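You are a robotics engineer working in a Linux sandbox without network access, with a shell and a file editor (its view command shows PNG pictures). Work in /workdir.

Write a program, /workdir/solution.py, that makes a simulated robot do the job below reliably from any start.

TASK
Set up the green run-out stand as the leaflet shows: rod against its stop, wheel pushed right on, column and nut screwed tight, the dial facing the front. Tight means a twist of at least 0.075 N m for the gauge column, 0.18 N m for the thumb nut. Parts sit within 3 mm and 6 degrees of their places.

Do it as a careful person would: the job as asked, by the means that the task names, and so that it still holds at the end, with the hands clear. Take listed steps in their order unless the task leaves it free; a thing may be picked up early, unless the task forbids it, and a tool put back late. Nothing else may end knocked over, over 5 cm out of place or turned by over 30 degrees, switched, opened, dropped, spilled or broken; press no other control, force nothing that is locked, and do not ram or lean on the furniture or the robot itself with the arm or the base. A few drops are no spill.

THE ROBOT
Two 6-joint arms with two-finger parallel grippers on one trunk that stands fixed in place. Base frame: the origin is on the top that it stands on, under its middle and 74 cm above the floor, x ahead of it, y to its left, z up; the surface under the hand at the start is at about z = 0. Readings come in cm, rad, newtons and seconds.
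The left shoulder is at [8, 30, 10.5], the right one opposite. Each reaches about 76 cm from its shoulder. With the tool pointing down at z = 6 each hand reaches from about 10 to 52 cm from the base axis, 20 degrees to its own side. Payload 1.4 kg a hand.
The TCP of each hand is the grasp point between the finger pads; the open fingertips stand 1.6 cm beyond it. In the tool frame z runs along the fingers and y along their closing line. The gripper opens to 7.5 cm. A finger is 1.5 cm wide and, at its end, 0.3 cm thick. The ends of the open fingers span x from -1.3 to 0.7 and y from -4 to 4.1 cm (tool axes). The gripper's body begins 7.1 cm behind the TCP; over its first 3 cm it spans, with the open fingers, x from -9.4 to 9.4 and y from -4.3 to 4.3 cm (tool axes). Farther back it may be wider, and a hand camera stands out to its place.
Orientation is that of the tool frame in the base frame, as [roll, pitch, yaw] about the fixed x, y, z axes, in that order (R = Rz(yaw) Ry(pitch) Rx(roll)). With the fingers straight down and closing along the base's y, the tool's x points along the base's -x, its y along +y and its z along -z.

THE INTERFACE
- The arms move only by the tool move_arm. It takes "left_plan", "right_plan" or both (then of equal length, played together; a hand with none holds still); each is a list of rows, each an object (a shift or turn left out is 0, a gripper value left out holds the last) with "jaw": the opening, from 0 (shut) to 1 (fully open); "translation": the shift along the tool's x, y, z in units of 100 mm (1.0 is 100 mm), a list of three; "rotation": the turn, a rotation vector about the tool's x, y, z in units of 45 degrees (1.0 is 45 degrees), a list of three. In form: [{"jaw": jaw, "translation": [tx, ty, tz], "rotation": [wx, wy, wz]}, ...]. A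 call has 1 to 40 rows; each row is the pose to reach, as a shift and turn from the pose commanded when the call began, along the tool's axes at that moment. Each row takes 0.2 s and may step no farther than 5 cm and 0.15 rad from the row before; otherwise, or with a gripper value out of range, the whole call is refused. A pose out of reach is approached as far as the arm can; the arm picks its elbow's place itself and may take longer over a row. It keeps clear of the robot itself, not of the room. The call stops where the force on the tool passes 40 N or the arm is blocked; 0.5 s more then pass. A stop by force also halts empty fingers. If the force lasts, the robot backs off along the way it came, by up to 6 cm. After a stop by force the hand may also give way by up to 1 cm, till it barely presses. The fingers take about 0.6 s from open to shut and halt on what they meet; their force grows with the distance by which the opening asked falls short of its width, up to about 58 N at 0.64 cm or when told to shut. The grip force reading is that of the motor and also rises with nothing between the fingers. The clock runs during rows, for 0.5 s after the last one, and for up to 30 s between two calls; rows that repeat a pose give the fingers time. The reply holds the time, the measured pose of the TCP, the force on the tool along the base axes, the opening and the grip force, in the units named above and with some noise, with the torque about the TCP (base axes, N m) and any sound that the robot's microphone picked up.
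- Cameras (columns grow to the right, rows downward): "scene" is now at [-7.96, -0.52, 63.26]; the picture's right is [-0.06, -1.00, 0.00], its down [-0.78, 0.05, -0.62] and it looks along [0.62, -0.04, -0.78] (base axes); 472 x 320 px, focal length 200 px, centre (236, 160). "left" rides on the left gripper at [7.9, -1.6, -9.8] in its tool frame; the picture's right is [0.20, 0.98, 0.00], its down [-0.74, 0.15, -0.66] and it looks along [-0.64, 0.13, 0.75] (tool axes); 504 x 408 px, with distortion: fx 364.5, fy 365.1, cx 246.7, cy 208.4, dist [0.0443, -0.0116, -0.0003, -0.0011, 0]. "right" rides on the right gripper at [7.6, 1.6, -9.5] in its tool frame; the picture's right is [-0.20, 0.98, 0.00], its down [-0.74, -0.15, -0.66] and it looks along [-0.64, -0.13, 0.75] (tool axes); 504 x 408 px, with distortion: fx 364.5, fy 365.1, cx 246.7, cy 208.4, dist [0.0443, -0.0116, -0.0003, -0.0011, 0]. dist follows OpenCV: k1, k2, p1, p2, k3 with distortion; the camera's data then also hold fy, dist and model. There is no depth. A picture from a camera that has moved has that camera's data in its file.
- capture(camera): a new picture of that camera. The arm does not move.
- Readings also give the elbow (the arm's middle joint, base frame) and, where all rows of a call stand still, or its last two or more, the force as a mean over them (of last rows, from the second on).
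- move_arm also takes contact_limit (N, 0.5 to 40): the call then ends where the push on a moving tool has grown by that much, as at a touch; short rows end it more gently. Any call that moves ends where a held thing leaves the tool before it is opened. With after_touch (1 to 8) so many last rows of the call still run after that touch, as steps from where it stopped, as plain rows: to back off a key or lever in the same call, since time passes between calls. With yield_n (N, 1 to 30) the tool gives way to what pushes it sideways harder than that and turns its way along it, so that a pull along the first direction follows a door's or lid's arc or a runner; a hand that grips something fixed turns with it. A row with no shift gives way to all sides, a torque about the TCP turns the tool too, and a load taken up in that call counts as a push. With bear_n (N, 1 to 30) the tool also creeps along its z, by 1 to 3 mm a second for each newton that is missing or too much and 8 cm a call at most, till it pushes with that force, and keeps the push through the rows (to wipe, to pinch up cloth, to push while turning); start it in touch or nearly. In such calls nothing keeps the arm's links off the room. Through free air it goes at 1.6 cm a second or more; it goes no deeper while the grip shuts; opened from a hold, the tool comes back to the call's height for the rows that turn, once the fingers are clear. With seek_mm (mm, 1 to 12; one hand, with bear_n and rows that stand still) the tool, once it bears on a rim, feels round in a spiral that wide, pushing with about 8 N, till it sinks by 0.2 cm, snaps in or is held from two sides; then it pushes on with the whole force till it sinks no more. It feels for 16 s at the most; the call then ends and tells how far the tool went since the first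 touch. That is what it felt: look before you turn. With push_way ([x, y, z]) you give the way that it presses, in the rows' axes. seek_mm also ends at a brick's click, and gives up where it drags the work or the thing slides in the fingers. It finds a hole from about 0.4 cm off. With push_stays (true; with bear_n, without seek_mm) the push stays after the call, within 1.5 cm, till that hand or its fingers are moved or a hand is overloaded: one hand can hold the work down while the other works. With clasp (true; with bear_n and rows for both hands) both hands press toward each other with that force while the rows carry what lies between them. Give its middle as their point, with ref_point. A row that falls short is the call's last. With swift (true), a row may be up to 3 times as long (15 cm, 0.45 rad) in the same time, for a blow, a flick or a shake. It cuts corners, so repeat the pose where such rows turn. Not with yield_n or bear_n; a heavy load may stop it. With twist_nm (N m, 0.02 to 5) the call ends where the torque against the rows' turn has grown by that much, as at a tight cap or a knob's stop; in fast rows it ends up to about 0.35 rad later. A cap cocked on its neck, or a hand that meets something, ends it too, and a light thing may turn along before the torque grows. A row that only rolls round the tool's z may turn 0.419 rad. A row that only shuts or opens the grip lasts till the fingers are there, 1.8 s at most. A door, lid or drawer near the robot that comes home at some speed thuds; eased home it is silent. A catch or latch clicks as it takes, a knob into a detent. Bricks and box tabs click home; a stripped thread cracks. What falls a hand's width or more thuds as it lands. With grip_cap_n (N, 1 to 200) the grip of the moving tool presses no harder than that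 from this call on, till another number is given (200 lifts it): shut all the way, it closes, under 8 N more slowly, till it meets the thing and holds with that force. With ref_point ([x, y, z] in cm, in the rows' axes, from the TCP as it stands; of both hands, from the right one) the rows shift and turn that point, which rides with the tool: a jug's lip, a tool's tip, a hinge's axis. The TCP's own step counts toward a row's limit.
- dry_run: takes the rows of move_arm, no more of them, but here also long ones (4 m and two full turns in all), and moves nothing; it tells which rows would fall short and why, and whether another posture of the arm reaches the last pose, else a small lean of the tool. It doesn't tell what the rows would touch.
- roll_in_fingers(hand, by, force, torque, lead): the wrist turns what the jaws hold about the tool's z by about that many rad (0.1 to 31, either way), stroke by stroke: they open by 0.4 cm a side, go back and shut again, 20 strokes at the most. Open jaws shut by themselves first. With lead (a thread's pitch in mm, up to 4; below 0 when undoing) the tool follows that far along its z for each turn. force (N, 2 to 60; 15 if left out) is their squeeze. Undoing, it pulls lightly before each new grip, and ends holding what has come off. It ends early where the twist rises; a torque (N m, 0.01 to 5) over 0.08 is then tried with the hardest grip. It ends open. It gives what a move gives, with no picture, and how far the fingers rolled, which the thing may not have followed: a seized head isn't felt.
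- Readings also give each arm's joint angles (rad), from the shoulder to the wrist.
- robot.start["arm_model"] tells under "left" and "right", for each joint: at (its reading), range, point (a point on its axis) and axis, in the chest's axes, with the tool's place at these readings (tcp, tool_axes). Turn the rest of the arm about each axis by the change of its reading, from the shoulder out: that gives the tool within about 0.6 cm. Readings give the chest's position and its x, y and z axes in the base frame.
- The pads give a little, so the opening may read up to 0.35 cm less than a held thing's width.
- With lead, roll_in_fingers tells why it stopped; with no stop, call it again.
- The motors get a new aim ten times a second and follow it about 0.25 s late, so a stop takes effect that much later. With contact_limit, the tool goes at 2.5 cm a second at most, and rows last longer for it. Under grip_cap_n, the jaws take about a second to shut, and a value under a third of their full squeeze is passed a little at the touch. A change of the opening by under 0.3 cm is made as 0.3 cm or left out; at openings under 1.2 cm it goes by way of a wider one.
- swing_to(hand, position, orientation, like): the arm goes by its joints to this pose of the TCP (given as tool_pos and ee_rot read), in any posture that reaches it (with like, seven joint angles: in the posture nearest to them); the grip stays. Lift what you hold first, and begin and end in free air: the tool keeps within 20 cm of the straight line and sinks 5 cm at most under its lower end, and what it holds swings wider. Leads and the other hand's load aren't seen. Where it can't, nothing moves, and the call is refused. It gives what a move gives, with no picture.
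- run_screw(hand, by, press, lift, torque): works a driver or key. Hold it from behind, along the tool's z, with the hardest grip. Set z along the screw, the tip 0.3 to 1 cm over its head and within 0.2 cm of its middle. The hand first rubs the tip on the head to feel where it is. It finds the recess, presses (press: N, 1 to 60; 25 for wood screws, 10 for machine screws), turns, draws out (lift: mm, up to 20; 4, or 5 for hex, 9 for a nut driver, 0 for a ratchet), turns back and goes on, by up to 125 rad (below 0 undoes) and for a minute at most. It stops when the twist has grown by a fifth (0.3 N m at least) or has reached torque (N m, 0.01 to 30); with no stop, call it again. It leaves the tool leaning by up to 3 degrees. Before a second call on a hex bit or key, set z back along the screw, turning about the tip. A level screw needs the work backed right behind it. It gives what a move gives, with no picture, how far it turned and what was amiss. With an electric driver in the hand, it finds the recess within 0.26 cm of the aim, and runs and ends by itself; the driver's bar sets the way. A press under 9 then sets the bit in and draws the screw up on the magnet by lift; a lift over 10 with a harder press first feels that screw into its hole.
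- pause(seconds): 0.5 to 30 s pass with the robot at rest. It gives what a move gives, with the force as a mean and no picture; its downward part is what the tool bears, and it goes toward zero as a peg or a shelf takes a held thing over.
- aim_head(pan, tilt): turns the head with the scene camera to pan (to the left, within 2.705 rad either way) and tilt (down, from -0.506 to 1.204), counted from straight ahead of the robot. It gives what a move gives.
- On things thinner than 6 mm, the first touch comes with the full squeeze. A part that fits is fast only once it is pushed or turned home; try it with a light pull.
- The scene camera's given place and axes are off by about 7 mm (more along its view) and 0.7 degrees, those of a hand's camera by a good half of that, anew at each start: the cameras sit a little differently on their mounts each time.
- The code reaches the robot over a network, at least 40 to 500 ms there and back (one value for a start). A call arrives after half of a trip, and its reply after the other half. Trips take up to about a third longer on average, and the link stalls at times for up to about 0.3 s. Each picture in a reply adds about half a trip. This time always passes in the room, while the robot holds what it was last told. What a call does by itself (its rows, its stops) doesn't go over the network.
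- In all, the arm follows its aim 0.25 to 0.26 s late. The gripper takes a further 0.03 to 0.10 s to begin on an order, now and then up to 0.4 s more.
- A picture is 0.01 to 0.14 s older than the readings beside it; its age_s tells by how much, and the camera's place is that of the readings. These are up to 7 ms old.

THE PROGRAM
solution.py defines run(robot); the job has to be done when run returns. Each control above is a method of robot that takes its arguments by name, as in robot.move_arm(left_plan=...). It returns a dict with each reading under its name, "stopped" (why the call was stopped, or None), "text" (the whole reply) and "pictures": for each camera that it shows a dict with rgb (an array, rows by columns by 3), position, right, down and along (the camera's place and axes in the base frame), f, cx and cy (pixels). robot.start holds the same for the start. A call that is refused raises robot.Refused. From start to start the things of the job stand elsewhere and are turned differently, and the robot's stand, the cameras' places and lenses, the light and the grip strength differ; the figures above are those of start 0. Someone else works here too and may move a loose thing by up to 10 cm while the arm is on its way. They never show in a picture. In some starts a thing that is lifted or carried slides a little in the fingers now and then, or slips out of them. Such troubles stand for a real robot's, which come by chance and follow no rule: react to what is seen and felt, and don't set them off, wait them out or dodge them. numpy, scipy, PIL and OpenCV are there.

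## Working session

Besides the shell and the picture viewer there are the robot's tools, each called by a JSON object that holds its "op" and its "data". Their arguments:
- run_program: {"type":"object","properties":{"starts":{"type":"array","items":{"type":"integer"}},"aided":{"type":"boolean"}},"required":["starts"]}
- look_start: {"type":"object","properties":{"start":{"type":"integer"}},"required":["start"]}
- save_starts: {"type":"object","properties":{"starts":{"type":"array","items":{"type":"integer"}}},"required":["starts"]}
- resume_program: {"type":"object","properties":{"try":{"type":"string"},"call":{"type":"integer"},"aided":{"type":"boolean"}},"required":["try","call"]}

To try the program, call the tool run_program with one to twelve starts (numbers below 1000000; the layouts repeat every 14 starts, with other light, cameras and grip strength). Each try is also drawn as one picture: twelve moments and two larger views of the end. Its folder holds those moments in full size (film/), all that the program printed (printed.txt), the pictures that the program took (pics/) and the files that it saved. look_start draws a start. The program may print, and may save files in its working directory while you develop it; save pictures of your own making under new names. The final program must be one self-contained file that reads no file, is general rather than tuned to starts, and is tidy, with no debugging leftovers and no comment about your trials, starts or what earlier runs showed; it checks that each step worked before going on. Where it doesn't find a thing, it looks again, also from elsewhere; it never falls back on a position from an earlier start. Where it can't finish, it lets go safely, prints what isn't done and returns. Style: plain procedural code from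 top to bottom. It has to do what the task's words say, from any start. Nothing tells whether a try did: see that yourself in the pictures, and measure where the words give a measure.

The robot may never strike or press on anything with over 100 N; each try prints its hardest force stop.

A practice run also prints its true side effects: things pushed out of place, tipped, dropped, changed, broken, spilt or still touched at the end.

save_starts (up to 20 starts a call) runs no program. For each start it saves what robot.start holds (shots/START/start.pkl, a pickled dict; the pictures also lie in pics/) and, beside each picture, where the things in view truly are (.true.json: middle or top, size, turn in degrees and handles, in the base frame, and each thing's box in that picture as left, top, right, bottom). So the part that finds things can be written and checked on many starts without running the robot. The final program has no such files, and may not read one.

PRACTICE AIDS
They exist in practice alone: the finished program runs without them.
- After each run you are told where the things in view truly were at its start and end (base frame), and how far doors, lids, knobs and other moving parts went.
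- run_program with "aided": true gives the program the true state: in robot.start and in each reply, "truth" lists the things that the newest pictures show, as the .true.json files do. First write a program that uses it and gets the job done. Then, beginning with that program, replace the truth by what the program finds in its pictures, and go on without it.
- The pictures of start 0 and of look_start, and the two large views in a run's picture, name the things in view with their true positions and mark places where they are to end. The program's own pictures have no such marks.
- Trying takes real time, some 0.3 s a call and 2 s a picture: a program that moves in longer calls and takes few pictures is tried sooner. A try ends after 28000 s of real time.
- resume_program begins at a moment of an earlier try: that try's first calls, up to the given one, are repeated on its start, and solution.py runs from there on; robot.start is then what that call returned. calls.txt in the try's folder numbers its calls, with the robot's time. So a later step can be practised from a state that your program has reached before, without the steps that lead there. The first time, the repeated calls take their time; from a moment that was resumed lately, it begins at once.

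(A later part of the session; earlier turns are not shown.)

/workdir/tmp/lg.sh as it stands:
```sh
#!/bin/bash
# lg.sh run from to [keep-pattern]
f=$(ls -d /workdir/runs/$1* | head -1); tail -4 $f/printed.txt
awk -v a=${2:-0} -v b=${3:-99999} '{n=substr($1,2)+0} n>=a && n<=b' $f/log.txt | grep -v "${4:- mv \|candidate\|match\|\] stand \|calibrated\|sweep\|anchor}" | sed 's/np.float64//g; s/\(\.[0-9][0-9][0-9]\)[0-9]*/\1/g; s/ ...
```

```bash
cd /workdir && cat src/s8b*.py
```

```text
# ---------------------------------------------------------------- looking at parts

CAMERA_SPREAD = np.array([0.3, 0.3, 0.3, 0.006, 0.006, 0.006])  # how far a camera may be from where the joints put it


def marks(name, pose=None):
    """A few points on a thing."""
    hull = KIND[name]["hull"]
    return apply(WHERE[name] if pose is None else pose, hull[::len(hull) // 40 + 1])


def insight(shot, name):
    """The share of a part that a shot shows, and the information that it gives on its pose against the stand."""
    bodies, seen, centre = screens(shot, (name,)), inv(shot["camera"]), at(*marks(name).mean(0))
    noise = np.eye(6) / 100
    for each, known in ((name, 0.001), ("stand", 4)):
        points, pixels, normals = outline(shot, KIND[each]["form"], seen @ WHERE[each], bodies)
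        moved = project(shot, apply(seen @ centre @ twist(1e-4 * np.eye(6)) @ inv(centre) @ WHERE[each], points))
        rows = ((moved - pixels) * normals).sum(2) / 1e-4 * CAMERA_SPREAD[:, None]
        noise = noise + np.linalg.inv(rows @ rows.T / 9 + known * np.eye(6))
    return in_sight(shot, marks(name), bodies).mean(), np.linalg.inv(noise)


def face(hand, name, shots, near, steep=0.5, lowest=11.5):
    """Take a camera to where it adds most to what some shots tell of a part; whether it got there."""
    set_errors(hand, ARM[hand]["errors"])
    known, offers = np.eye(6) / 4 + sum(insight(shot, name)[1] for shot in shots), []
    near += 5 * (name == "rod")
    for far, askew in ((9, 0), (22, 0.2), (36, 0.4)):
        for q in viewpoints(hand, marks(name).mean(0), near, near + far, steep, lowest, OPEN, askew):
            share, information = insight(pretend(hand, q, ARM[hand]["shot"], OPEN), name)
            if share > 0.25:
                worth = np.linalg.slogdet(known + information)[1] / 2 + 3 * share
                offers.append((worth - 0.12 * length(q - ARM[hand]["q"]), q))
        if len(offers) > 40:
            break
    return any(travel(hand, q, jaw=OPEN) for _, q in sorted(offers, key=lambda offer: -offer[0])[:5])


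def anchor(shot, without=()):
    """Fix a shot's camera on the stand and the parts in place, as far as they show, and trim the arm to it."""
    seen = inv(shot["camera"])
    terms = [(shot, KIND[name]["form"], lambda x, pose=seen @ WHERE[name]: inv(twist(x)) @ pose, screens(shot, (name,)))
             for name in ["stand"] + DONE if name not in without]
    steps = np.r_[np.zeros((1, 6)), RANDOM.normal(0, 1, (700, 6)) * CAMERA_SPREAD]
    scores, counts = zip(*[agreement(shot, form, place(steps), bodies, 2) for _, form, place, bodies in terms])
    start = steps[(np.dot(counts, scores) - 0.3 * length(steps / CAMERA_SPREAD) ** 2).argmax()]
    x, _, good, counts = fit(terms, CAMERA_SPREAD / 2, (5, 4, 3, 2), start)
    DEV.say("anchor", shot["hand"], x, good, counts)  #dev
    if good.sum() > max(40, 0.55 * counts.sum()):
        shot["camera"] = shot["camera"] @ twist(x)
        ARM[shot["hand"]]["foot"] = shot["camera"] @ seen @ ARM[shot["hand"]]["foot"]
    return shot


def close_shots(name, near):
    """Two shots of the place where a thing was last seen, by the nearer hand if it can."""
    shots = []
    for hand in sorted(SIDE, key=lambda hand: length(ARM[hand]["base"][:3, 3] - marks(name).mean(0))):
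        if len(shots) < 2:
            park(OTHER[hand])
        while len(shots) < 2 and face(hand, name, shots, near):
            shots.append(anchor(snap(hand), (name,)))
    return shots


def recognise(name, shots):
    """The best fit of a part about where it was left, and how well its edges match. Over its seat it may have sunk."""
    views = best_views(name, shots, marks(name), 5)
    if not views:
        return 0, WHERE[name]
    if engaged(name, 1.0, 3.0):
        goal, way = goal_of(name)
        sunk = at(*np.outer(np.arange(0, PART[name]["depth"] + 2, 0.1), way).T) @ spun(name, goal, WHERE[name])
        poses = [refine(name, views, pose, 0.15) for pose in (WHERE[name], sunk[match(name, views, sunk, 1.5).argmax()])]
        pose = max(poses, key=lambda pose: match(name, views, pose[None], 0)[0])
        if name == "dial":
            pose = max(pose, refine(name, views, pose @ turn(Z, np.pi), 0.15), key=lambda pose: likeness(name, views, pose))
    else:
        pose = identify(name, shots, [rested(name, WHERE[name], 0.2)])[1]
    return match(name, views, pose[None], 0)[0], pose


def follow(name, shots):
    """Notice in some shots, if they show it, that a loose part has been moved a little way."""
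    points = marks(name)
    if any(covers(shot, points, screens(shot, (name,))).mean() > 0.7 for shot in shots):
        if recognise(name, shots)[0] < 0.4 * KIND[name]["sure"]:
            score, pose = detect(name, shots, points.mean(0)[:2], 12, 3)
            DEV.say("follow", name, score, pose is not None and untwist(pose))  #dev
            if score > 0.8 * KIND[name]["sure"]:
                WHERE[name] = pose


def look(name):
    """Find a part anew: where it was, else round there, else anywhere on the table."""
    enough = 0.72 * KIND[name]["sure"]
    for reach in (14, 25, 100, 100, 100):
        shots, score, pose, middle = [], 0, None, (0, 0)
        if name in WHERE:
            shots, middle = close_shots(name, 19), marks(name).mean(0)[:2]
            for other in loose(name):
                follow(other, shots)
            score, pose = recognise(name, shots)
            DEV.say("look", name, score, untwist(pose), misfit(name, pose, WHERE[name]))  #dev
            if score > enough + 0.12:
                WHERE[name] = pose
                return
            shots += close_shots(name, 33) if reach > 14 else []
        if reach > 25 or name not in WHERE:
            reach = 100
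            for hand in SIDE:
                park(OTHER[hand])
                sweep(hand, shots, table_points(), 12)
        other, found = detect(name, shots, middle, reach)
        DEV.say("search", name, reach, other, found is not None and untwist(found))  #dev
        if score > max(enough, other - 0.05):
            WHERE[name] = pose
            return
        if other > max(0.8 * enough, score + 0.05):
            WHERE[name] = found
    raise Trouble(f"the {name} is nowhere to be seen")


def slides(name, views, pose, grip):
    """The likeliest ways, each unlike the others, in which a part may have slid and tilted between the pads."""
    radius = length(apply(grip, KIND[name]["hull"])[:, ::2]).max()
    cells = 0.15 * np.r_[0:11, -10:0]
    steps = np.array([grid(cells, [0], cells, [0], [tilt], [0]) for tilt in np.arange(-7, 8) * min(0.07, 0.3 / radius)])
    scores = np.concatenate([match(name, views, pose @ twist(some) @ grip, 3) for some in steps])
    steps = steps.reshape(-1, 6)
    sized = steps * (1, 1, 1, 0, radius / 1.5, 0)
    scores -= 0.03 * length(sized)
    for _ in range(5):
        best = scores.argmax()
        scores[length(sized - sized[best]) < 0.4] = -1
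        near = twist(steps[best] + RANDOM.normal(0, 1, (500, 6)) * (0.1, 0.05, 0.1, 0.005, 0.15 / radius, 0.005)) @ grip
        yield near[match(name, views, pose @ near, 1.5).argmax()]


def measure(hand):
    """Find how a part sits in the fingers, with the other camera too if that watches; gives its likeness."""
    arm, name = ARM[hand], ARM[hand]["holds"]
    shots = [anchor(snap(each)) for each in [hand] + [OTHER[hand]] * arm["watched"]]
    views, pose, found = [(shot, screens(shot, (name,))) for shot in shots], tool(hand), []
    for grip in [arm["grip"], *slides(name, views, pose, arm["grip"])]:
        terms = [(shot, KIND[name]["form"], lambda x, seen=inv(shot["camera"]) @ pose: seen @ twist(x) @ grip, bodies)
                 for shot, bodies in views]
        spread = np.array([0.2, 0.05, 0.2, 0.01, 0.05, 0.01]) * (1 if arm["watched"] else 0.3)
        grip = twist(fit(terms, spread, (4, 3, 2, 2))[0]) @ grip
        score, (shift, angle) = match(name, views, (pose @ grip)[None], 0)[0], misfit(name, grip, arm["grip"])
        found.append((score - (0.05 if arm["watched"] else 0.2) * (shift + 3 * angle), score, grip))
        DEV.say("measure", name, score, untwist(grip @ inv(arm["grip"])))  #dev
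    _, score, arm["grip"] = max(found, key=lambda each: each[0])
    WHERE[name] = pose @ arm["grip"]
    DEV.say("held", name, untwist(WHERE[name]))  #dev
    return score


# ---------------------------------------------------------------- picking up and putting down

def reach(hand, poses, jaw=None):
    """Take the tool to the first of some poses, with the other arm out of the way of them all."""
    set_errors(hand, ARM[hand]["errors"])
    ARM[hand]["booked"] = list(joints_for(hand, np.array(poses)))
    park(OTHER[hand])
    if not travel(hand, ARM[hand]["booked"][0], jaw):
        raise Trouble(f"the {hand} arm finds no free way")


def shut(hand, name):
    """Shut the fingers and check that they hold the part."""
    arm = ARM[hand]
    set_jaw(hand, 0)
    DEV.say("gripped", name, arm["opening"], arm["width"])  #dev
    if abs(arm["opening"] - arm["width"] + 0.15) > 0.4:
        raise Trouble(f"the fingers did not close on the {name}")
    arm["holds"] = name


def pick(name, step):
    """Take a part as planned and lift it, unless it is already on its pin."""
    hand, grip, width = step["hand"], PART[name]["grips"][step["grip"]], PART[name]["widths"][step["grip"]]
    arm, pose, lift = ARM[hand], step["tool"], not engaged(name)
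    approach = inv(pose) @ likest(name, rested(name, WHERE[name]), pose @ grip)
    reach(hand, [pose @ at(0, 0, -STAND_OFF), pose], min(width + SPARE, OPEN))
    shot = anchor(snap(hand), (name,))
    views, seen = [(shot, screens(shot, (name,)))], rested(name, WHERE[name], 0.2)
    if in_sight(shot, marks(name), views[0][1]).mean() > 0.2:
        seen = refine(name, views, seen, 0.2, level=True)
        score, (shift, angle) = match(name, views, seen[None], 0)[0], misfit(name, seen, WHERE[name])
        DEV.say("stand-off", name, score, shift, angle, untwist(seen))  #dev
        if score < 0.55 * KIND[name]["sure"] or shift > 0.9 or angle > 0.2:
            raise Trouble(f"the {name} is not where it was")
    WHERE[name] = likest(name, seen, pose @ approach)
    pose = WHERE[name] @ inv(approach)
    arm.update(width=width, source=WHERE[name], close=True, watched=False)
    settle(hand, pose @ at(0, 0, -2.8), 0.15)
    settle(hand, pose, 0.1, 0.7)
    shut(hand, name)
    arm["grip"] = twist(untwist(inv(tool(hand)) @ pose) * (1, 0, 1, 0, 1, 0)) @ grip
    WHERE[name] = tool(hand) @ arm["grip"]
    if lift:
        settle(hand, at(*LIFT) @ pose, 0.6, 0.7)


def release(hand):
    """Open the fingers and draw them back."""
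    arm = ARM[hand]
    pose = tool(hand)
    drive(hand, list(np.linspace(arm["aim"], arm["q"], 6)[1:]), pressing=True)
    arm["holds"] = None
    set_jaw(hand, min(arm["width"] + SPARE, OPEN))
    arm["aim"] = arm["q"]
    arm.update(booked=[], close=False)
    glide(hand, pose @ at(0, 0, -STAND_OFF), 0.7)


def held(hand):
    return ARM[hand]["grip"][None], np.array([ARM[hand]["width"]])


def hover(hand, name):
    """Hold a part just off its seat and measure it there with both cameras; gives its pose when seated."""
    arm, (goal, way) = ARM[hand], goal_of(name)
    if engaged(name):
        goal = spun(name, goal, WHERE[name])
    else:
        costs, (pose,) = seat_options(hand, name, np.zeros(1), held(hand))
        if costs[0] == np.inf:
            raise Trouble(f"the {name} cannot be put in place as it is held")
        goal = spun(name, goal, pose @ arm["grip"])
        reach(hand, [at(*way * (PART[name]["depth"] + 1.5)) @ pose, pose, pose @ at(0, 0, -STAND_OFF)])
    shots = [pretend(hand, arm["q"], arm["shot"])]
    arm["watched"] = face(OTHER[hand], name, shots, 17, 0.25, 7)
    if measure(hand) < 0.5 * KIND[name]["sure"]:
        raise Trouble(f"the {name} has shifted in the fingers")
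    return goal


def height_of(hand, goal, way):
    return (WHERE[ARM[hand]["holds"]] - goal)[:3, 3] @ way


def lower(hand, goal, way, depth):
    """Lower a held part on its way to a goal till it is stopped; gives the height at which that is.

    While the part is more than depth from the goal, what the joints lag is made up for.
    """
    arm = ARM[hand]
    seated, bias, waits = goal @ inv(arm["grip"]), np.zeros(6), 3
    asked = height = height_of(hand, goal, way)
    while asked > -0.7 and height - asked < 0.7:
        astray = length((WHERE[arm["holds"]] - goal)[:3, 3] - way * height)
        step = np.clip(abs(height - depth) / 2, 0.35, 1)
        if depth + 0.1 < height < depth + 0.55 and astray > 0.07 and waits:
            step, waits = 0.03, waits - 1
        heights = np.linspace(asked, asked - step, 4)[1:]
        drive(hand, list(joints_for(hand, at(*np.outer(heights, way).T) @ seated) + bias), pressing=True)
        asked, height = heights[-1], height_of(hand, goal, way)
        DEV.say("lower", asked, height, WHERE[arm["holds"]][:3, 3] - goal[:3, 3], untwist(WHERE[arm["holds"]] @ inv(goal))[3:])  #dev
        if height > depth + 0.1:
            bias += 0.6 * (joints_for(hand, at(*way * height) @ seated) - arm["q"])
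    return height


def press(hand, goal, way, least):
    """Push a held part home, keeping it straight, with more and more force but at least some; gives its height."""
    arm, bias, force = ARM[hand], np.zeros(6), 0
    height = height_of(hand, goal, way)
    while force < least or (height > 0.1 and force < 30):
        force += 1.5 + force / 6
        q = joints_for(hand, at(*way * height) @ goal @ inv(arm["grip"]))
        bias += 0.5 * (q - arm["q"])
        aim = q + bias + strain(hand, q, WHERE[arm["holds"]][:3, 3], -way * force)
        lag = untwist(inv(tool(hand)) @ tool_at(hand, aim))
        if length(lag[:3]) > 6.5 or length(lag[3:]) > 0.27:
            break
        if drive(hand, list(np.linspace(arm["aim"], aim, 4)[1:]), pressing=True)["stopped"]:
            break
        height = height_of(hand, goal, way)
        DEV.say("press", force, height, WHERE[arm["holds"]][:3, 3] - goal[:3, 3], untwist(WHERE[arm["holds"]] @ inv(goal))[3:], bias)  #dev
    return height


def insert(hand, name):
    """Put a held part on its seat, or on its thread. The rod is laid down short of its stop and then pushed."""
    arm, way, depth = ARM[hand], goal_of(name)[1], PART[name]["depth"]
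    seat = hover(hand, name)
    goal = at(0, -0.55) @ seat if name == "rod" else seat
    for attempt in range(5):
        if attempt or not engaged(name):
            settle(hand, at(*way * (depth + 1.2)) @ goal @ inv(arm["grip"]), 0.15)
        if attempt:
            measure(hand)
        height = lower(hand, goal, way, depth)
        DEV.say("inserted", name, attempt, height)  #dev
        if height < depth - 0.4 and PART[name]["screwed"]:
            return
        if height < depth - 0.15 and not PART[name]["screwed"]:
            height = press(hand, goal, way, 7 if name == "wheel" else 0)
        if height < 0.2:
            if name == "rod":
                press(hand, seat, -Y, 2)
            return
    glide(hand, at(*way * (depth + 2)) @ goal @ inv(arm["grip"]), 0.7)
    raise Trouble(f"the {name} does not go in")


def turning(hand, pose, angles):
    """The joint angles that turn a held part from a pose about the upright through its origin."""
    centre = at(*pose[:3, 3])
    return joints_for(hand, centre @ turn(Z, angles) @ inv(centre) @ pose @ inv(ARM[hand]["grip"]))


def stroke(hand, pose):
    """Clear the other arm away; gives how far a held part can then be turned from a pose, clockwise and back."""
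    arm, angles = ARM[hand], np.arange(-100, 101) * 0.05
    postures = turning(hand, pose, angles)
    free = leeway(hand, postures) > 0.05
    arm["booked"] = list(postures[free][::10])
    park(OTHER[hand])
    free &= clearance(hand, postures, arm["width"] + 1, furniture((arm["holds"],))) > 0.05
    free[1:] &= abs(np.diff(postures, axis=0)).max(1) < 0.15
    return angles[100 - np.cumprod(free[99::-1]).sum()], angles[100 + np.cumprod(free[101:]).sum()]


def swivel(hand):
    """Turn the dial in its hole towards the front, as far as this grip allows."""
    pose, wanted = spun("dial", goal_of("dial")[0], WHERE["dial"]), to_front()
    if abs(wanted[0]) > 0.02:
        possible = np.clip(wanted, *stroke(hand, pose))
        angle = possible[abs(wanted - possible).argmin()]
        DEV.say("swivel", wanted, angle)  #dev
        drive(hand, list(np.linspace(ARM[hand]["aim"], ARM[hand]["q"], 4)[1:]))
        drive(hand, turning(hand, pose, np.linspace(0, angle, int(abs(angle) / 0.08) + 2)[1:]), pressing=True)


def screw(hand, name):
    """Turn a held part that rests on its thread clockwise, stroke by stroke, till it stays hard to turn."""
    arm, goal = ARM[hand], likest(name, goal_of(name)[0], WHERE[name])
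    height = height_of(hand, goal, Z)
    last, first = stroke(hand, at(0, 0, height) @ goal)
    DEV.say("stroke", first, last)  #dev
    if first - last < 0.6:
        raise Trouble(f"there is no room to turn the {name}")
    angle, turned, hard, twists, axis = 0, 0, 0, [0.08] * 3, inv(tool(hand)) @ goal
    while hard < 2:
        pose = at(0, 0, height) @ goal
        if angle - last < 0.1:
            back = turning(hand, pose, np.linspace(angle, first, 12))
            drive(hand, back[[0, 0]], pressing=True)
            arm["holds"] = None
            set_jaw(hand, arm["width"] + 1)
            arm["aim"] = arm["q"]
            drive(hand, back[1:])
            settle(hand, tool_at(hand, back[-1]), 0.12)
            shut(hand, name)
            angle, axis = first, inv(tool(hand)) @ goal
        step = min(0.15 if hard else max(0.3, 1.5 * height), angle - last)
        path = turning(hand, pose, np.linspace(angle, angle - step, 4)[1:])
        drive(hand, path + strain(hand, path[-1], pose[:3, 3], -2 * Z), pressing=True)
        angle, turned, height = angle - step, turned + step, max(height - step * PITCH / (2 * np.pi), 0)
        lag = untwist(tool(hand) @ inv(tool_at(hand, path[-1])))[5]
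        twists.append((2 * STIFFNESS[5] * lag + arm["torque"][2]) / 3)
        grown, astray = twists[-1] - np.median(twists), length((tool(hand) @ axis - goal)[:2, 3])
        hard = hard + 1 if grown > 0.05 + 0.9 * PART[name]["screwed"] else 0
        DEV.say("turn", turned, angle, "twist", twists[-1], grown, lag, arm["torque"][2], "astray", astray, height, arm["opening"], [DEV.S["truth"].get(name, {}).get(k) for k in ("yaw", "foot_top_z")])  #dev
        if astray > 0.6 and max(twists[-4:]) - np.median(twists) > PART[name]["screwed"]:
            break  # it rolls in the fingers, so it is as tight as they can make it
        if astray > 0.6 or turned > 60:
            raise Trouble(f"the {name} does not get tight")
    TIGHT.append(name)


def put_down(hand, name, place):
    """Leave a held part on the table."""
    arm = ARM[hand]
    costs, tools = place_options(hand, name, place, np.zeros(1), held(hand))
    if costs[0] == np.inf:
        raise Trouble(f"the {name} cannot be put down as it is held")
    goal = tools[0] @ arm["grip"]
    reach(hand, [at(0, 0, 2) @ tools[0], tools[0]])
    measure(hand)
    settle(hand, at(0, 0, 1.5) @ goal @ inv(arm["grip"]), 0.2)
    lower(hand, goal, Z, 0.3)
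    release(hand)
    if misfit(name, goal, place)[1] > 0.1:
        WHERE[name] = place


def let_go(hand):
    """Free a hand after trouble. What it holds is left on its pin, on a free spot or where it came from."""
    arm, name = ARM[hand], ARM[hand]["holds"]
    arm["failed"] += [tool_at(hand, q) for q in arm["booked"][:1]]
    places = free_places(name, 24) + [arm["source"]] if name and not engaged(name) else []
    for place in [at(0, 0, z) @ place for z in (0, 0.7, 1.5) for place in places]:
        try:
            if arm["holds"]:
                put_down(hand, name, place)
        except Trouble as trouble:
            DEV.say("let go", trouble)  #dev
            continue
    if arm["close"]:
        release(hand)
    arm["booked"] = []
```

```bash
cd /workdir && export OMP_NUM_THREADS=1 OPENBLAS_NUM_THREADS=1 && python build.py && cat dev/pl.py && cat build.py && (timeout 560 python dev/pl.py 0 1 2 3 4 5 6 > tmp/o1 2>&1 & timeout 560 python dev/pl.py 7 8 9 10 11 12 13 > tmp/o2 2>&1; wait); cat tmp/o1 tmp/o2
```

```text
2087 lines
from data import *; import time
DEV.say=lambda *a:None; DEV.keep=lambda *a,**k:None
out=[]
def pick(name,step):
    h=step['hand']; A=S.ARM[h]; A.update(grip=S.PART[name]['grips'][step['grip']],width=S.PART[name]['widths'][step['grip']],holds=name)
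    out.append(f"{name[:3]}:{h[0]}{step['cost']:.1f}/{np.degrees(np.arccos(-step['tool'][2,2])):.0f}")
def put_down(h,name,place): S.WHERE[name]=place; S.ARM[h]['holds']=None; out[-1]+='+'
def insert(h,name):
    if S.engaged(name): return
    c,T=S.seat_options(h,name,np.zeros(1),S.held(h)); out[-1]+=f">{np.degrees(np.arccos(-T[0,2,2])):.0f}"
    S.WHERE[name]=S.spun(name,S.goal_of(name)[0],T[0]@S.ARM[h]['grip'])
def screw(h,name):
    a,b=S.stroke(h,S.WHERE[name]); out[-1]+=f"s{b-a:.1f}"; S.TIGHT.append(name)
def drive(h,path,**k):
    S.WHERE['dial']=S.tool_at(h,path[-1])@S.ARM[h]['grip']
def swivel(h):
    sw(h) if False else None
    goal=S.goal_of('dial')[0]; pose=S.spun('dial',goal,S.WHERE['dial']); w=S.untwist(S.inv(pose)@goal)[5]+2*np.pi*np.array([0,-1,1]); p=np.clip(w,*S.stroke(h,pose)); a=p[abs(w-p).argmin()]
    S.WHERE['dial']=pose@S.turn(S.Z,a); out[-1]+=f"t{w[0]:.1f}/{a:.1f}"
def release(h): S.ARM[h].update(holds=None,booked=[])
S.look=lambda n:None; S.park=lambda h:None; S.pick=pick; S.put_down=put_down; S.insert=insert; S.screw=screw; S.swivel=swivel; S.release=release; S.let_go=release; S.print=lambda *a:out.append('!')
for n in [int(a) for a in sys.argv[1:] if a.isdigit()]:
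    D=load(n,'survey'); S.WHERE.update(pickle.load(open(f'/workdir/tmp/det{n}.pkl','rb'))); out.clear(); S.DONE.clear(); S.TIGHT.clear()
    for A in S.ARM.values(): A['q']=np.array([-0.8,-0.35,1.45,1.3,np.pi/2,0])
    t=time.process_time()
    try: S.assemble()
    except S.Trouble as e: out.append(str(e))
    print(n,' '.join(out),f'{time.process_time()-t:.0f}s',flush=True)
import glob,sys,re
files=sorted(glob.glob('/workdir/src/s*.py'))
for a in sys.argv[1:]:
    if a.endswith('.py'): files.append(a)
src=''.join(open(f).read() for f in files)
if 'final' in sys.argv:
    src=''.join(l for l in src.splitlines(True) if not l.rstrip().endswith('#dev'))
    assert 'DEV' not in src
else:
    src=src.replace('import cv2\n','import sys; sys.path.insert(0,"/workdir/dev"); import devtools as DEV\nimport cv2\n',1)
out='/workdir/lib.py' if 'lib' in sys.argv else '/workdir/solution.py'
open(out,'w').write(src); compile(src,'solution.py','exec'); print(len(src.splitlines()),'lines')
if 'lib' not in sys.argv and 'final' not in sys.argv: open('/workdir/lib.py','w').write(src)
0 dia:r9.7/0+ vee:l2.4/10>10 sec:l2.3/20>20 sto:r1.8/20>20 rod:l1.6/18>18 whe:l3.7/10>31 col:r9.3/30+ col:r1.2/10>10s4.0 sle:r1.8/30>30 arm:r3.6/20>20 nut:r2.9/20>20s3.0 dia:l5.4/0>90t-2.4/-0.4 dia:r1.3/45t-2.0/-2.0 49s
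1 vee:l1.4/10>10 sec:r2.3/30>30 sto:r2.5/30>30 rod:l1.7/0>15 whe:l2.7/0>30 col:r9.0/27+ col:l1.0/10>10s4.0 sle:l2.0/30>30 arm:r4.3/30>30 nut:l3.7/20>20s2.8 dia:r3.2/42>50t-0.5/-0.2 dia:l0.7/30t-0.4/-0.4 37s
2 vee:l1.4/0>0 sec:l2.6/20>20 sto:r2.8/40>40 rod:l1.4/0>15 whe:l2.5/0>15 col:l6.8/39+ col:l0.8/10>10s4.0 sle:r2.2/40>40 arm:l9.1/20+ arm:l3.8/10>10 nut:l3.1/20>20s3.2 dia:r5.0/30>63t0.8/0.1 dia:l0.7/20t0.7/0.7 34s
3 vee:l1.6/0>0 sec:l2.5/20>20 sto:r1.8/20>20 rod:l1.4/10>18 whe:l3.2/10>31 col:r19.7/3+ col:l5.9/37+ col:r1.0/10>10s4.0 sle:r1.7/30>30 arm:r7.9/10+ arm:r3.6/20>20 nut:r3.1/20>20s2.9 dia:r7.4/36>54t0.0/0.0 58s
4 vee:r1.4/10>10 sec:r1.7/10>10 sto:r1.6/20>20 rod:r2.8/33>30 whe:r4.0/20>20 col:r0.7/10>10s4.0 sle:r1.8/20>20 arm:r7.9/0+ arm:r3.5/10>10 nut:r2.1/10>10s4.0 dia:r6.3/10>81t2.4/0.1 dia:r1.0/30t2.3/2.3 31s
5 vee:l1.8/0>0 sec:l4.6/10>10 sto:r3.1/40>40 rod:l2.9/31>18 whe:l2.6/0>15 col:r6.3/37+ col:l1.5/20>20s3.9 sle:l1.5/20>20 arm:r8.0/0+ arm:l3.8/20>20 nut:l2.5/10>10s3.7 dia:r4.7/20>70t1.0/0.0 dia:l0.7/30t1.0/1.0 38s
6 vee:l1.6/10>10 sec:l2.2/20>20 sto:r1.8/20>20 rod:l1.6/10>18 whe:l3.8/10>31 col:r1.3/10>10s4.0 sle:r1.7/30>30 arm:l8.7/10+ arm:r3.9/20>20 nut:r3.3/20>20s2.7 dia:r5.3/20>75t1.3/0.1 dia:r0.8/30t1.2/1.2 30s
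7 vee:l1.7/10>10 sec:l2.1/20>20 sto:r2.1/30>30 rod:l1.2/10>18 whe:l2.8/0>30 col:r10.8/30+ col:r1.8/20>20s3.4 sle:r1.8/30>30 dia:r7.1/12+ arm:r4.0/30>30 nut:l3.1/20>20s2.8 dia:r3.5/20>72t0.0/0.0 45s
8 vee:l1.8/20>20 sec:l7.3/40+ sec:l1.9/10>10 sto:r2.1/30>30 rod:l1.5/18>18 whe:l3.1/0>30 col:r1.7/20>20s3.2 sle:r1.8/30>30 dia:r9.1/16+ arm:r4.0/30>30 nut:l3.4/20>20s2.6 dia:r4.6/40>54t1.0/0.5 dia:l0.7/30t0.6/0.6 34s
9 vee:l1.6/10>10 sec:r2.8/20>20 sto:r1.8/20>20 rod:l1.9/15>15 whe:l3.6/10>31 col:r1.3/10>10s4.0 sle:r1.8/30>30 arm:l4.1/30>30 nut:r3.1/20>20s2.8 dia:r6.0/38>30t0.0/0.0 37s
10 vee:l1.5/10>10 sec:l1.9/20>20 sto:r1.9/20>20 rod:l1.6/18>18 whe:l3.2/0>30 col:r19.6/15+ col:r5.3/37+ col:r1.1/10>10s4.0 sle:r2.3/20>20 arm:r3.7/20>20 nut:r3.0/20>20s2.9 dia:r3.9/27>60t1.0/0.2 dia:l0.7/30t0.8/0.8 47s
11 vee:l1.8/0>0 sec:l1.6/10>10 sto:r2.6/40>40 rod:l1.6/0>15 whe:l2.6/0>30 col:r20.3/3+ col:r6.2/37+ col:l0.9/10>10s4.0 sle:r2.1/30>30 dia:r6.8/18+ arm:r9.4/0+ arm:l3.5/20>20 nut:l2.9/20>20s3.1 dia:r3.3/30>60t0.0/0.0 58s
12 vee:l1.4/10>10 sec:l1.4/10>10 sto:l2.0/20>20 rod:l1.8/18>10 whe:l2.8/10>10 col:r6.3/37+ col:l0.8/10>10s4.0 sle:l1.4/20>20 arm:r8.3/10+ arm:l3.5/20>20 nut:l2.1/10>10s4.0 dia:r7.1/30>72t0.8/0.1 dia:l0.8/20t0.7/0.7 42s
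13 vee:l1.7/20>20 sec:l3.4/30>30 sto:r1.8/20>20 rod:l1.4/10>18 whe:l3.3/10>31 col:r1.0/10>10s4.0 sle:r1.6/30>30 arm:r3.9/20>20 nut:r3.0/20>20s2.9 dia:r13.8/18+ dia:r4.6/30>63t1.3/0.4 dia:r0.7/30t0.9/0.9 35s
```

{"op": "run_program", "data": {"starts": [37,28,24,25,26,27], "aided": true}}

```text
start 37: the program ran to its end; ended at 1616 s after 682 calls; force stops 0; side effects: none; picture: runs/039_start37/film.png
truly, at the start (base frame, cm): dowelled vee block middle [47.2, -1.1, 2.3], turned -164.0 degrees; dowelled vee block middle [22.4, 39.3, 2.3], turned -158.0 degrees; end stop middle [30.8, -35.8, 3.6], turned 89.0 degrees; test rod middle [49.6, 31.2, 3.2], turned -98.0 degrees; turning wheel middle [42.4, 28.2, 4.2], turned -98.0 degrees; height sleeve middle [46.7, -35.4, 2.5], turned 180.0 degrees; gauge arm middle [18.6, -2.8, 0.7], turned -165.0 degrees; dial gauge middle [12.7, -24.8, 2.0], turned 106.0 degrees; gauge column middle [18.9, -20.8, 5.1], turned -73.0 degrees; thumb nut middle [17.0, -14.0, 0.8], turned -65.0 degrees; gauge board middle [36.7, -36.0, 2.8], turned -94.0 degrees; cradle board middle [46.2, 31.7, 1.6], turned -98.0 degrees; leaflet middle [62.7, -4.2, 13.3], turned -90.0 degrees
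truly, at the end (base frame, cm): dowelled vee block middle [30.0, -10.5, 4.5], turned -90.0 degrees; dowelled vee block middle [30.0, 3.5, 4.5], turned 90.0 degrees; end stop middle [27.2, 18.3, 0.8], turned 54.0 degrees; test rod middle [30.0, -2.2, 5.9], turned -90.0 degrees; turning wheel middle [30.0, -12.7, 5.8], turned 90.0 degrees; height sleeve middle [46.7, -35.4, 2.5], turned 180.0 degrees; gauge arm middle [18.6, -2.8, 0.7], turned -165.0 degrees; dial gauge middle [12.7, -24.8, 2.0], turned 106.0 degrees; gauge column middle [18.9, -20.8, 5.1], turned -73.0 degrees; thumb nut middle [17.0, -14.0, 0.8], turned -65.0 degrees; gauge board middle [36.8, -36.0, 2.8], turned -94.0 degrees; cradle board middle [46.2, 31.7, 1.6], turned -98.0 degrees
Stopped, as the wheel could not be moved where it should go. Not done: wheel, column, sleeve, arm, nut, dial.

start 28: the program ran to its end; ended at 1909 s after 800 calls; force stops 0; side effects: none; picture: runs/039_start28/film.png
truly, at the start (base frame, cm): dowelled vee block middle [16.1, 18.8, 2.3], turned 64.0 degrees; dowelled vee block middle [27.0, 30.6, 2.3], turned 95.0 degrees; end stop middle [38.2, -38.0, 3.7], turned -84.0 degrees; test rod middle [44.4, 32.6, 3.2], turned -79.0 degrees; turning wheel middle [38.5, 27.4, 4.2], turned -79.0 degrees; height sleeve middle [47.4, -17.2, 2.5], turned -88.0 degrees; gauge arm middle [43.7, -28.8, 0.7], turned -90.0 degrees; dial gauge middle [40.0, -13.8, 3.2], turned -112.0 degrees; gauge column middle [16.2, -24.1, 0.9], turned -147.0 degrees; thumb nut middle [29.5, -28.2, 0.8], turned 48.0 degrees; cradle board middle [40.9, 31.9, 1.6], turned -79.0 degrees; gauge board middle [42.2, -37.6, 2.8], turned -84.0 degrees; leaflet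 middle [62.4, 2.1, 13.3], turned -90.0 degrees
truly, at the end (base frame, cm): dowelled vee block middle [30.0, 3.5, 4.5], turned -90.0 degrees; dowelled vee block middle [30.0, -10.5, 4.5], turned 90.0 degrees; end stop middle [30.0, 10.0, 4.9], turned 33.0 degrees; test rod middle [30.0, -2.8, 5.9], turned -90.0 degrees; turning wheel middle [30.0, -13.2, 5.8], turned -90.0 degrees; height sleeve middle [37.0, -3.5, 6.9], turned -101.0 degrees; gauge arm middle [36.0, -3.5, 10.1], turned -90.0 degrees; dial gauge middle [30.0, -3.5, 12.0], turned -93.0 degrees; gauge column middle [37.0, -3.5, 7.3], turned -35.0 degrees; thumb nut middle [37.0, -3.5, 11.6], turned -13.0 degrees; gauge board middle [42.0, -37.6, 2.8], turned -84.0 degrees; cradle board middle [40.9, 31.9, 1.6], turned -79.0 degrees
The stand is set up.

start 24: the program ran to its end; ended at 1858 s after 851 calls; force stops 0; side effects: none; picture: runs/039_start24/film.png
truly, at the start (base frame, cm): test rod middle [44.3, 35.5, 3.2], turned -89.0 degrees; turning wheel middle [37.7, 31.3, 4.2], turned -89.0 degrees; gauge arm middle [33.9, -21.0, 0.7], turned -90.0 degrees; gauge board middle [36.7, -32.2, 2.8], turned -75.0 degrees; cradle board middle [40.8, 35.4, 1.6], turned -89.0 degrees; leaflet middle [54.2, -3.8, 13.3], turned -92.0 degrees
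truly, at the end (base frame, cm): dowelled vee block middle [25.0, -5.5, 4.5], turned -90.0 degrees; dowelled vee block middle [25.0, 8.5, 4.5], turned 90.0 degrees; end stop middle [25.0, 15.0, 4.9], turned 45.0 degrees; test rod middle [25.0, 2.2, 5.9], turned -90.0 degrees; turning wheel middle [25.0, -8.2, 5.9], turned -90.0 degrees; height sleeve middle [32.0, 1.5, 6.9], turned 133.0 degrees; gauge arm middle [30.9, 1.5, 10.1], turned -89.0 degrees; dial gauge middle [25.0, 1.4, 12.0], turned -90.0 degrees; gauge column middle [32.0, 1.5, 7.3], turned -88.0 degrees; thumb nut middle [32.0, 1.5, 11.6], turned 100.0 degrees; cradle board middle [40.5, 35.4, 1.6], turned -89.0 degrees; leaflet middle [54.2, -3.8, 13.3], turned -92.0 degrees
Trying again: the right arm finds no free way.
Trying again: the nut has slipped out of the fingers.
The stand is set up.

start 25: the program ran to its end; ended at 1995 s after 909 calls; force stops 0; side effects: none; picture: runs/039_start25/film.png
truly, at the start (base frame, cm): dowelled vee block middle [25.4, 37.2, 2.3], turned 97.0 degrees; dowelled vee block middle [17.7, 17.6, 2.3], turned 19.0 degrees; end stop middle [35.7, -23.9, 3.6], turned -139.0 degrees; test rod middle [41.5, 41.9, 3.2], turned -93.0 degrees; turning wheel middle [34.7, 38.2, 4.2], turned -93.0 degrees; height sleeve middle [31.1, -37.4, 2.5], turned -121.0 degrees; gauge arm middle [49.0, -28.7, 0.7], turned 3.0 degrees; dial gauge middle [45.0, -22.5, 2.1], turned -90.0 degrees; gauge column middle [17.0, -20.0, 1.0], turned -136.0 degrees; thumb nut middle [18.5, -6.6, 0.8], turned 111.0 degrees; gauge board middle [38.4, -25.5, 2.8], turned -90.0 degrees; cradle board middle [38.0, 42.0, 1.6], turned -93.0 degrees; leaflet middle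 [62.0, -1.7, 13.3], turned -90.0 degrees
truly, at the end (base frame, cm): dowelled vee block middle [30.0, -0.5, 4.5], turned 90.0 degrees; dowelled vee block middle [30.0, 13.5, 4.5], turned -90.0 degrees; end stop middle [30.0, 20.0, 4.9], turned 73.0 degrees; test rod middle [30.0, 7.2, 5.9], turned -90.0 degrees; turning wheel middle [30.0, -3.2, 5.8], turned 90.0 degrees; height sleeve middle [37.0, 6.5, 6.9], turned -124.0 degrees; gauge arm middle [36.0, 6.5, 10.1], turned -90.0 degrees; dial gauge middle [30.1, 6.5, 12.0], turned -90.0 degrees; gauge column middle [37.0, 6.5, 7.3], turned -51.0 degrees; thumb nut middle [37.0, 6.5, 11.6], turned 141.0 degrees; cradle board middle [37.8, 42.1, 1.6], turned -93.0 degrees; gauge board middle [38.6, -25.5, 2.8], turned -90.0 degrees
Trying again: the stop has slipped out of the fingers.
Trying again: the dial has slipped out of the fingers.
The stand is set up.

start 26: the program ran to its end; ended at 3541 s after 1909 calls; force stops 0; side effects: none; picture: runs/039_start26/film.png
truly, at the start (base frame, cm): dowelled vee block middle [14.8, 57.6, 2.3], turned -127.0 degrees; dowelled vee block middle [27.6, 53.7, 2.3], turned 59.0 degrees; test rod middle [42.1, 58.5, 3.2], turned -89.0 degrees; cradle board middle [38.6, 58.4, 1.6], turned -89.0 degrees
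truly, at the end (base frame, cm): dowelled vee block middle [30.0, 33.5, 4.5], turned 90.0 degrees; dowelled vee block middle [30.0, 19.5, 4.5], turned 90.0 degrees; test rod middle [30.0, 27.2, 5.9], turned -90.0 degrees; turning wheel middle [30.0, 16.8, 5.8], turned 90.0 degrees; height sleeve middle [37.0, 26.5, 6.9], turned -70.0 degrees; gauge arm middle [36.0, 26.5, 10.1], turned 90.0 degrees; dial gauge middle [30.0, 26.5, 12.0], turned -90.0 degrees; gauge column middle [37.0, 26.5, 7.3], turned -8.0 degrees; thumb nut middle [37.0, 26.5, 11.6], turned -65.0 degrees; leaflet middle [57.8, 22.0, 13.3], turned -92.0 degrees; gauge board middle [46.5, -5.8, 2.8], turned -98.0 degrees
Trying again: the column does not get tight.
Trying again: the column does not get tight.
Trying again: the column does not get tight.
Trying again: the column does not get tight.
Trying again: the arm has slipped out of the fingers.
Trying again: the left arm finds no free way.
Trying again: the left arm finds no free way.
The stand is set up.

start 27: the program ran to its end; ended at 1612 s after 797 calls; force stops 0; side effects: none; picture: runs/039_start27/film.png
truly, at the start (base frame, cm): dowelled vee block middle [60.1, 17.6, 2.3], turned 2.0 degrees; dowelled vee block middle [9.2, 9.3, 2.3], turned -61.0 degrees; end stop middle [35.4, -33.0, 3.7], turned -99.0 degrees; test rod middle [39.8, 31.9, 3.2], turned -61.0 degrees; turning wheel middle [36.0, 25.2, 4.2], turned -61.0 degrees; gauge arm middle [9.3, -13.2, 0.7], turned -44.0 degrees; dial gauge middle [14.0, -31.2, 1.0], turned -23.0 degrees; gauge column middle [27.3, -33.4, 5.1], turned -73.0 degrees; thumb nut middle [34.1, -24.9, 0.8], turned -63.0 degrees; gauge board middle [39.3, -33.6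, 2.8], turned -99.0 degrees; cradle board middle [36.8, 30.2, 1.6], turned -61.0 degrees; leaflet middle [60.0, -14.8, 13.3], turned -85.0 degrees
truly, at the end (base frame, cm): dowelled vee block middle [30.0, -10.5, 4.5], turned -90.0 degrees; dowelled vee block middle [30.0, 3.5, 4.5], turned 90.0 degrees; end stop middle [30.0, 9.9, 4.9], turned 20.0 degrees; test rod middle [30.0, -2.9, 5.9], turned -90.0 degrees; turning wheel middle [30.0, -13.3, 5.8], turned -90.0 degrees; height sleeve middle [37.0, -3.5, 6.9], turned 98.0 degrees; gauge arm middle [35.9, -3.5, 10.1], turned -90.0 degrees; dial gauge middle [29.9, -3.5, 12.0], turned -90.0 degrees; gauge column middle [37.0, -3.5, 7.3], turned -37.0 degrees; thumb nut middle [37.0, -3.5, 11.6], turned -133.0 degrees; gauge board middle [39.3, -33.6, 2.8], turned -99.0 degrees; cradle board middle [36.8, 30.2, 1.6], turned -61.0 degrees; leaflet middle [60.0, -14.8, 13.3], turned -85.0 degrees
Trying again: the sleeve has slipped out of the fingers.
Trying again: the right arm finds no free way.
The stand is set up.
```

```bash
cd /workdir && cat tmp/ov.sh && W=170 tmp/ov.sh 039_start37 | head -150
```

```text
#!/bin/bash
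W=${W:-150} /workdir/tmp/lg.sh $1 ${2:-0} ${3:-9999} ' mv \|candidate\|match\|\] stand \|calibrated\|sweep\|anchor\|\] lower\|\] turn\|\] measure\|\] press\|in place?\|kept\|let go\|mount\|spot' | tail -n +5 | uniq
[93 290s] found vee 0.66 [-7.571 42.869 -0.108 0.004 0.001 1.958]
[93 290s] found second vee 0.656 [17.26 2.422 -0.008 0.006 -0.004 -1.283]
[93 290s] found stop 0.653 [ 0.918 -32.358 1.011 -0.004 -0.011 -0.189]
[93 290s] found wheel 0.723 [12.415 31.734 4.137 1.573 -0.09 -0.104]
[93 290s] found rod 0.606 [21.362 46.553 3.364 1.574 -0.112 -0.12 ]
[93 290s] found sleeve 0.876 [ 16.772 -31.869 0.018 -0.005 0.004 -0.04 ]
[93 290s] found nut 0.8 [-13.012 -10.51 -0.09 -0.013 0. -0.03 ]
[93 290s] found dial 0.368 [ 41.416 -55.335 2.432 1.232 -0.773 0.742]
[93 290s] found arm 0.844 [-11.076 -0.328 -0.045 0.02 -0.013 -1.301]
[93 290s] found column 0.603 [-11.109 -17.297 0.044 0.001 -0.003 -0.377]
[97 328s] look vee 0.691 [-7.528 42.75 -0.099 -0.008 -0.001 1.958] ((0.111), (0.010))
[97 328s] plan vee False [] 1.602 left [-7.43 42.485 2.507 -2.52 1.693 0.22 ] False
[99 337s] stand-off vee 0.655 0.132 0.007 [-7.58 42.884 -0.099 -0. -0. 1.959]
[103 345s] gripped vee 2.56 2.6
[108 361s] held vee [ 0.133 7.098 4.771 0.013 -0.011 -0.003]
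[117 378s] inserted vee 0 -0.028
[125 396s] look vee 0.65 [-0.011 7.027 2.193 0.002 -0.002 0. ] ((0.071), (0.003))
[130 416s] look second vee 0.789 [17.266 2.42 0.008 0.007 -0.006 -1.289] ((0.016), (0.006))
[130 416s] plan second vee False [] 2.833 right [16.847 2.3 3.259 -0.393 2.767 0.069] False
[132 422s] stand-off second vee 0.653 0.004 0.008 [17.243 2.419 0.008 0. -0. -1.29 ]
[138 432s] gripped second vee 5.54 5.6
[143 447s] held second vee [-0.108 -7.063 4.561 -0.007 -0.002 3.139]
[152 463s] inserted second vee 0 -0.036
[160 484s] look second vee 0.775 [-0.008 -6.981 2.182 0.011 0.006 -3.136] ((0.042), (0.009))
[164 496s] look stop 0.782 [ 0.881 -32.299 0.927 0. -0.009 -0.172] ((0.102), (0.004))
[164 496s] plan stop False [] 1.834 right [ 0.609 -32.586 5.575 -1.194 2.552 0.211] False
[166 503s] stand-off stop 0.764 0.024 0.009 [ 0.871 -32.316 0.926 0. -0. -0.101]
[172 514s] gripped stop 1.47 1.58
[177 533s] held stop [-0.256 13.298 5.281 -0.007 -0.02 1.059]
[186 549s] inserted stop 0 0.004
[194 572s] look stop 0.752 [ 0.034 13.331 2.346 -0.014 -0.007 1.034] ((0.118), (0.019))
[198 581s] look rod 0.658 [21.339 46.595 3.207 1.568 -0.112 -0.113] ((0.104), (0.006))
[198 581s] plan rod False [] 1.862 left [19.609 35.63 3.73 2.217 1.92 0.253] False
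[200 588s] stand-off rod 0.683 0.056 0.007 [21.379 46.551 3.198 1.568 -0.118 -0.118]
[204 596s] gripped rod 1.18 1.2
[210 614s] held rod [ 0.275 12.755 8.514 1.336 1.006 -1.004]
[219 630s] inserted rod 0 -0.033
[229 656s] look rod 0.74 [ 0.038 12.461 5.821 1.321 1.013 -1.02 ] ((0.276), (0.021))
[234 675s] look wheel 0.594 [12.419 31.744 4.222 1.567 -0.126 -0.132] ((0.085), (0.041))
[234 675s] plan wheel False [] 3.436 left [12.378 31.498 5.346 -1.942 2.291 0.17 ] False
[236 682s] stand-off wheel 0.671 0.076 0.018 [12.405 31.668 4.222 1.568 -0.115 -0.115]
[239 689s] gripped wheel 3.86 4
[246 719s] held wheel [ 0.014 -14.168 6.166 -0.952 -1.614 -1.565]
[259 741s] inserted wheel 0 -0.59
[271 773s] look wheel 0.689 [-0.063 -9.168 5.769 -0.894 -1.585 -1.617] ((0.276), (0.027))
[271 773s] plan wheel False [] 3.36 right [ 0.13 -9.961 6.582 -1.786 1.955 0.92 ] False
[273 778s] stand-off wheel 0.646 0.119 0.042 [-0.067 -9.05 5.769 -0.855 -1.593 -1.588]
[278 788s] gripped wheel 3.89 4
[284 801s] held wheel [ -0.407 -13.59 6.293 1.201 -1.207 1.198]
[297 824s] inserted wheel 0 -0.803
[309 849s] look wheel 0.619 [-0.007 -9.234 5.906 1.211 -1.211 1.203] ((0.161), (0.001))
[309 849s] plan wheel False [] 3.061 right [ -0.007 -10.014 6.752 -1.811 1.819 0.667] False
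[311 856s] stand-off wheel 0.567 0.139 0.029 [-0.047 -9.366 5.906 1.233 -1.197 1.224]
[318 868s] gripped wheel 3.89 4
[324 881s] held wheel [ 0.15 -13.381 6.24 1.195 -1.209 1.218]
[336 902s] inserted wheel 0 -0.542
[348 929s] look wheel 0.636 [-0.021 -9.168 5.777 1.221 -1.22 1.22 ] ((0.182), (0.027))
[348 929s] plan wheel False [] 3.244 right [-0.022 -9.955 6.617 -1.821 1.794 0.663] False
[350 935s] stand-off wheel 0.661 0.126 0.013 [-0.044 -9.043 5.777 1.23 -1.214 1.229]
[355 944s] gripped wheel 3.91 4
[361 958s] held wheel [ 0.05 -13.46 6.45 1.196 -1.22 1.217]
[373 978s] inserted wheel 0 -0.684
[385 1004s] look wheel 0.664 [-0.04 -9.177 5.801 1.235 -1.208 1.204] ((0.175), (0.023))
[385 1004s] plan wheel False [] 3.297 right [-0.023 -9.968 6.637 -1.819 1.802 0.688] False
[387 1010s] stand-off wheel 0.624 0.053 0.0 [-0.055 -9.125 5.801 1.234 -1.208 1.204]
[393 1021s] gripped wheel 3.91 4
[399 1036s] held wheel [ 0.243 -13.639 6.336 -1.197 1.194 1.212]
[411 1056s] inserted wheel 0 -0.536
[423 1083s] look wheel 0.633 [-0.04 -9.226 5.816 -1.218 1.172 1.199] ((0.201), (0.028))
[423 1083s] plan wheel False [] 3.088 right [ -0.06 -10.016 6.653 -1.815 1.781 0.644] False
[425 1090s] stand-off wheel 0.626 0.098 0.008 [-0.062 -9.13 5.816 -1.224 1.168 1.205]
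[428 1097s] gripped wheel 3.89 4
[434 1111s] held wheel [ 0.255 -13.439 6.373 1.21 -1.217 1.211]
[447 1132s] inserted wheel 0 -0.616
[459 1159s] look wheel 0.6 [-0.043 -9.211 5.81 1.219 -1.214 1.217] ((0.169), (0.020))
[459 1159s] plan wheel False [] 3.122 right [-0.04 -9.995 6.653 -1.822 1.8 0.665] False
[461 1166s] stand-off wheel 0.654 0.045 0.045 [-0.072 -9.175 5.81 1.253 -1.192 1.25 ]
[467 1177s] gripped wheel 3.95 4
[473 1190s] held wheel [ 0.212 -13.132 6.499 -1.213 1.187 1.215]
[483 1208s] inserted wheel 0 -0.601
[495 1236s] look wheel 0.692 [-0.004 -9.207 5.776 -1.202 1.192 1.222] ((0.230), (0.029))
[495 1236s] plan wheel False [] 3.144 right [ 0.001 -9.999 6.611 -1.813 1.799 0.677] False
[497 1241s] stand-off wheel 0.645 0.041 0.03 [-0.042 -9.189 5.776 -1.224 1.178 1.244]
[505 1255s] gripped wheel 3.93 4
[511 1268s] held wheel [ 0.102 -13.648 6.361 1.218 -1.225 1.213]
[523 1289s] inserted wheel 0 -0.478
[535 1314s] look wheel 0.659 [-0.042 -9.162 5.813 1.255 -1.202 1.184] ((0.250), (0.046))
[535 1314s] plan wheel False [] 3.326 right [-0.227 -9.965 6.616 -1.802 1.638 0.457] False
[537 1321s] stand-off wheel 0.65 0.004 0.002 [-0.039 -9.16 5.813 1.253 -1.203 1.182]
[543 1332s] gripped wheel 3.89 4
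[549 1345s] held wheel [ 0.467 -13.344 6.611 -1.227 1.196 1.188]
[562 1367s] inserted wheel 0 -0.769
[574 1395s] look wheel 0.643 [ 0.051 -9.141 5.711 -1.204 1.2 1.223] ((0.289), (0.024))
[574 1395s] plan wheel False [] 3.43 right [ 0.06 -10.062 6.402 -1.701 1.692 0.809] False
[576 1400s] stand-off wheel 0.668 0.182 0.082 [ 0.065 -8.962 5.711 -1.144 1.238 1.161]
[582 1411s] gripped wheel 3.97 4
[588 1425s] held wheel [ 0.308 -13.784 6.73 1.229 -1.251 1.221]
[601 1447s] inserted wheel 0 -0.758
[613 1472s] look wheel 0.68 [-0.056 -9.197 5.85 1.241 -1.213 1.181] ((0.290), (0.032))
[613 1472s] plan wheel False [] 3.1 right [-0.037 -9.998 6.677 -1.8 1.812 0.707] False
[615 1478s] stand-off wheel 0.598 0.033 0.033 [-0.083 -9.215 5.85 1.266 -1.196 1.205]
[620 1487s] gripped wheel 3.95 4
[626 1500s] held wheel [ 0.256 -13.487 6.566 1.198 -1.218 1.223]
[637 1519s] inserted wheel 0 -0.795
[649 1546s] look wheel 0.626 [-0.051 -9.28 5.852 1.25 -1.222 1.198] ((0.229), (0.045))
[649 1546s] plan wheel False [] 2.966 right [-0.035 -9.99 6.491 -1.81 1.787 0.702] False
[651 1551s] stand-off wheel 0.601 0.015 0.004 [-0.05 -9.295 5.852 1.253 -1.22 1.201]
[656 1560s] gripped wheel 3.93 4
[662 1574s] held wheel [ 0.389 -13.482 6.453 -1.229 1.213 1.191]
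[673 1593s] inserted wheel 0 -0.697
```

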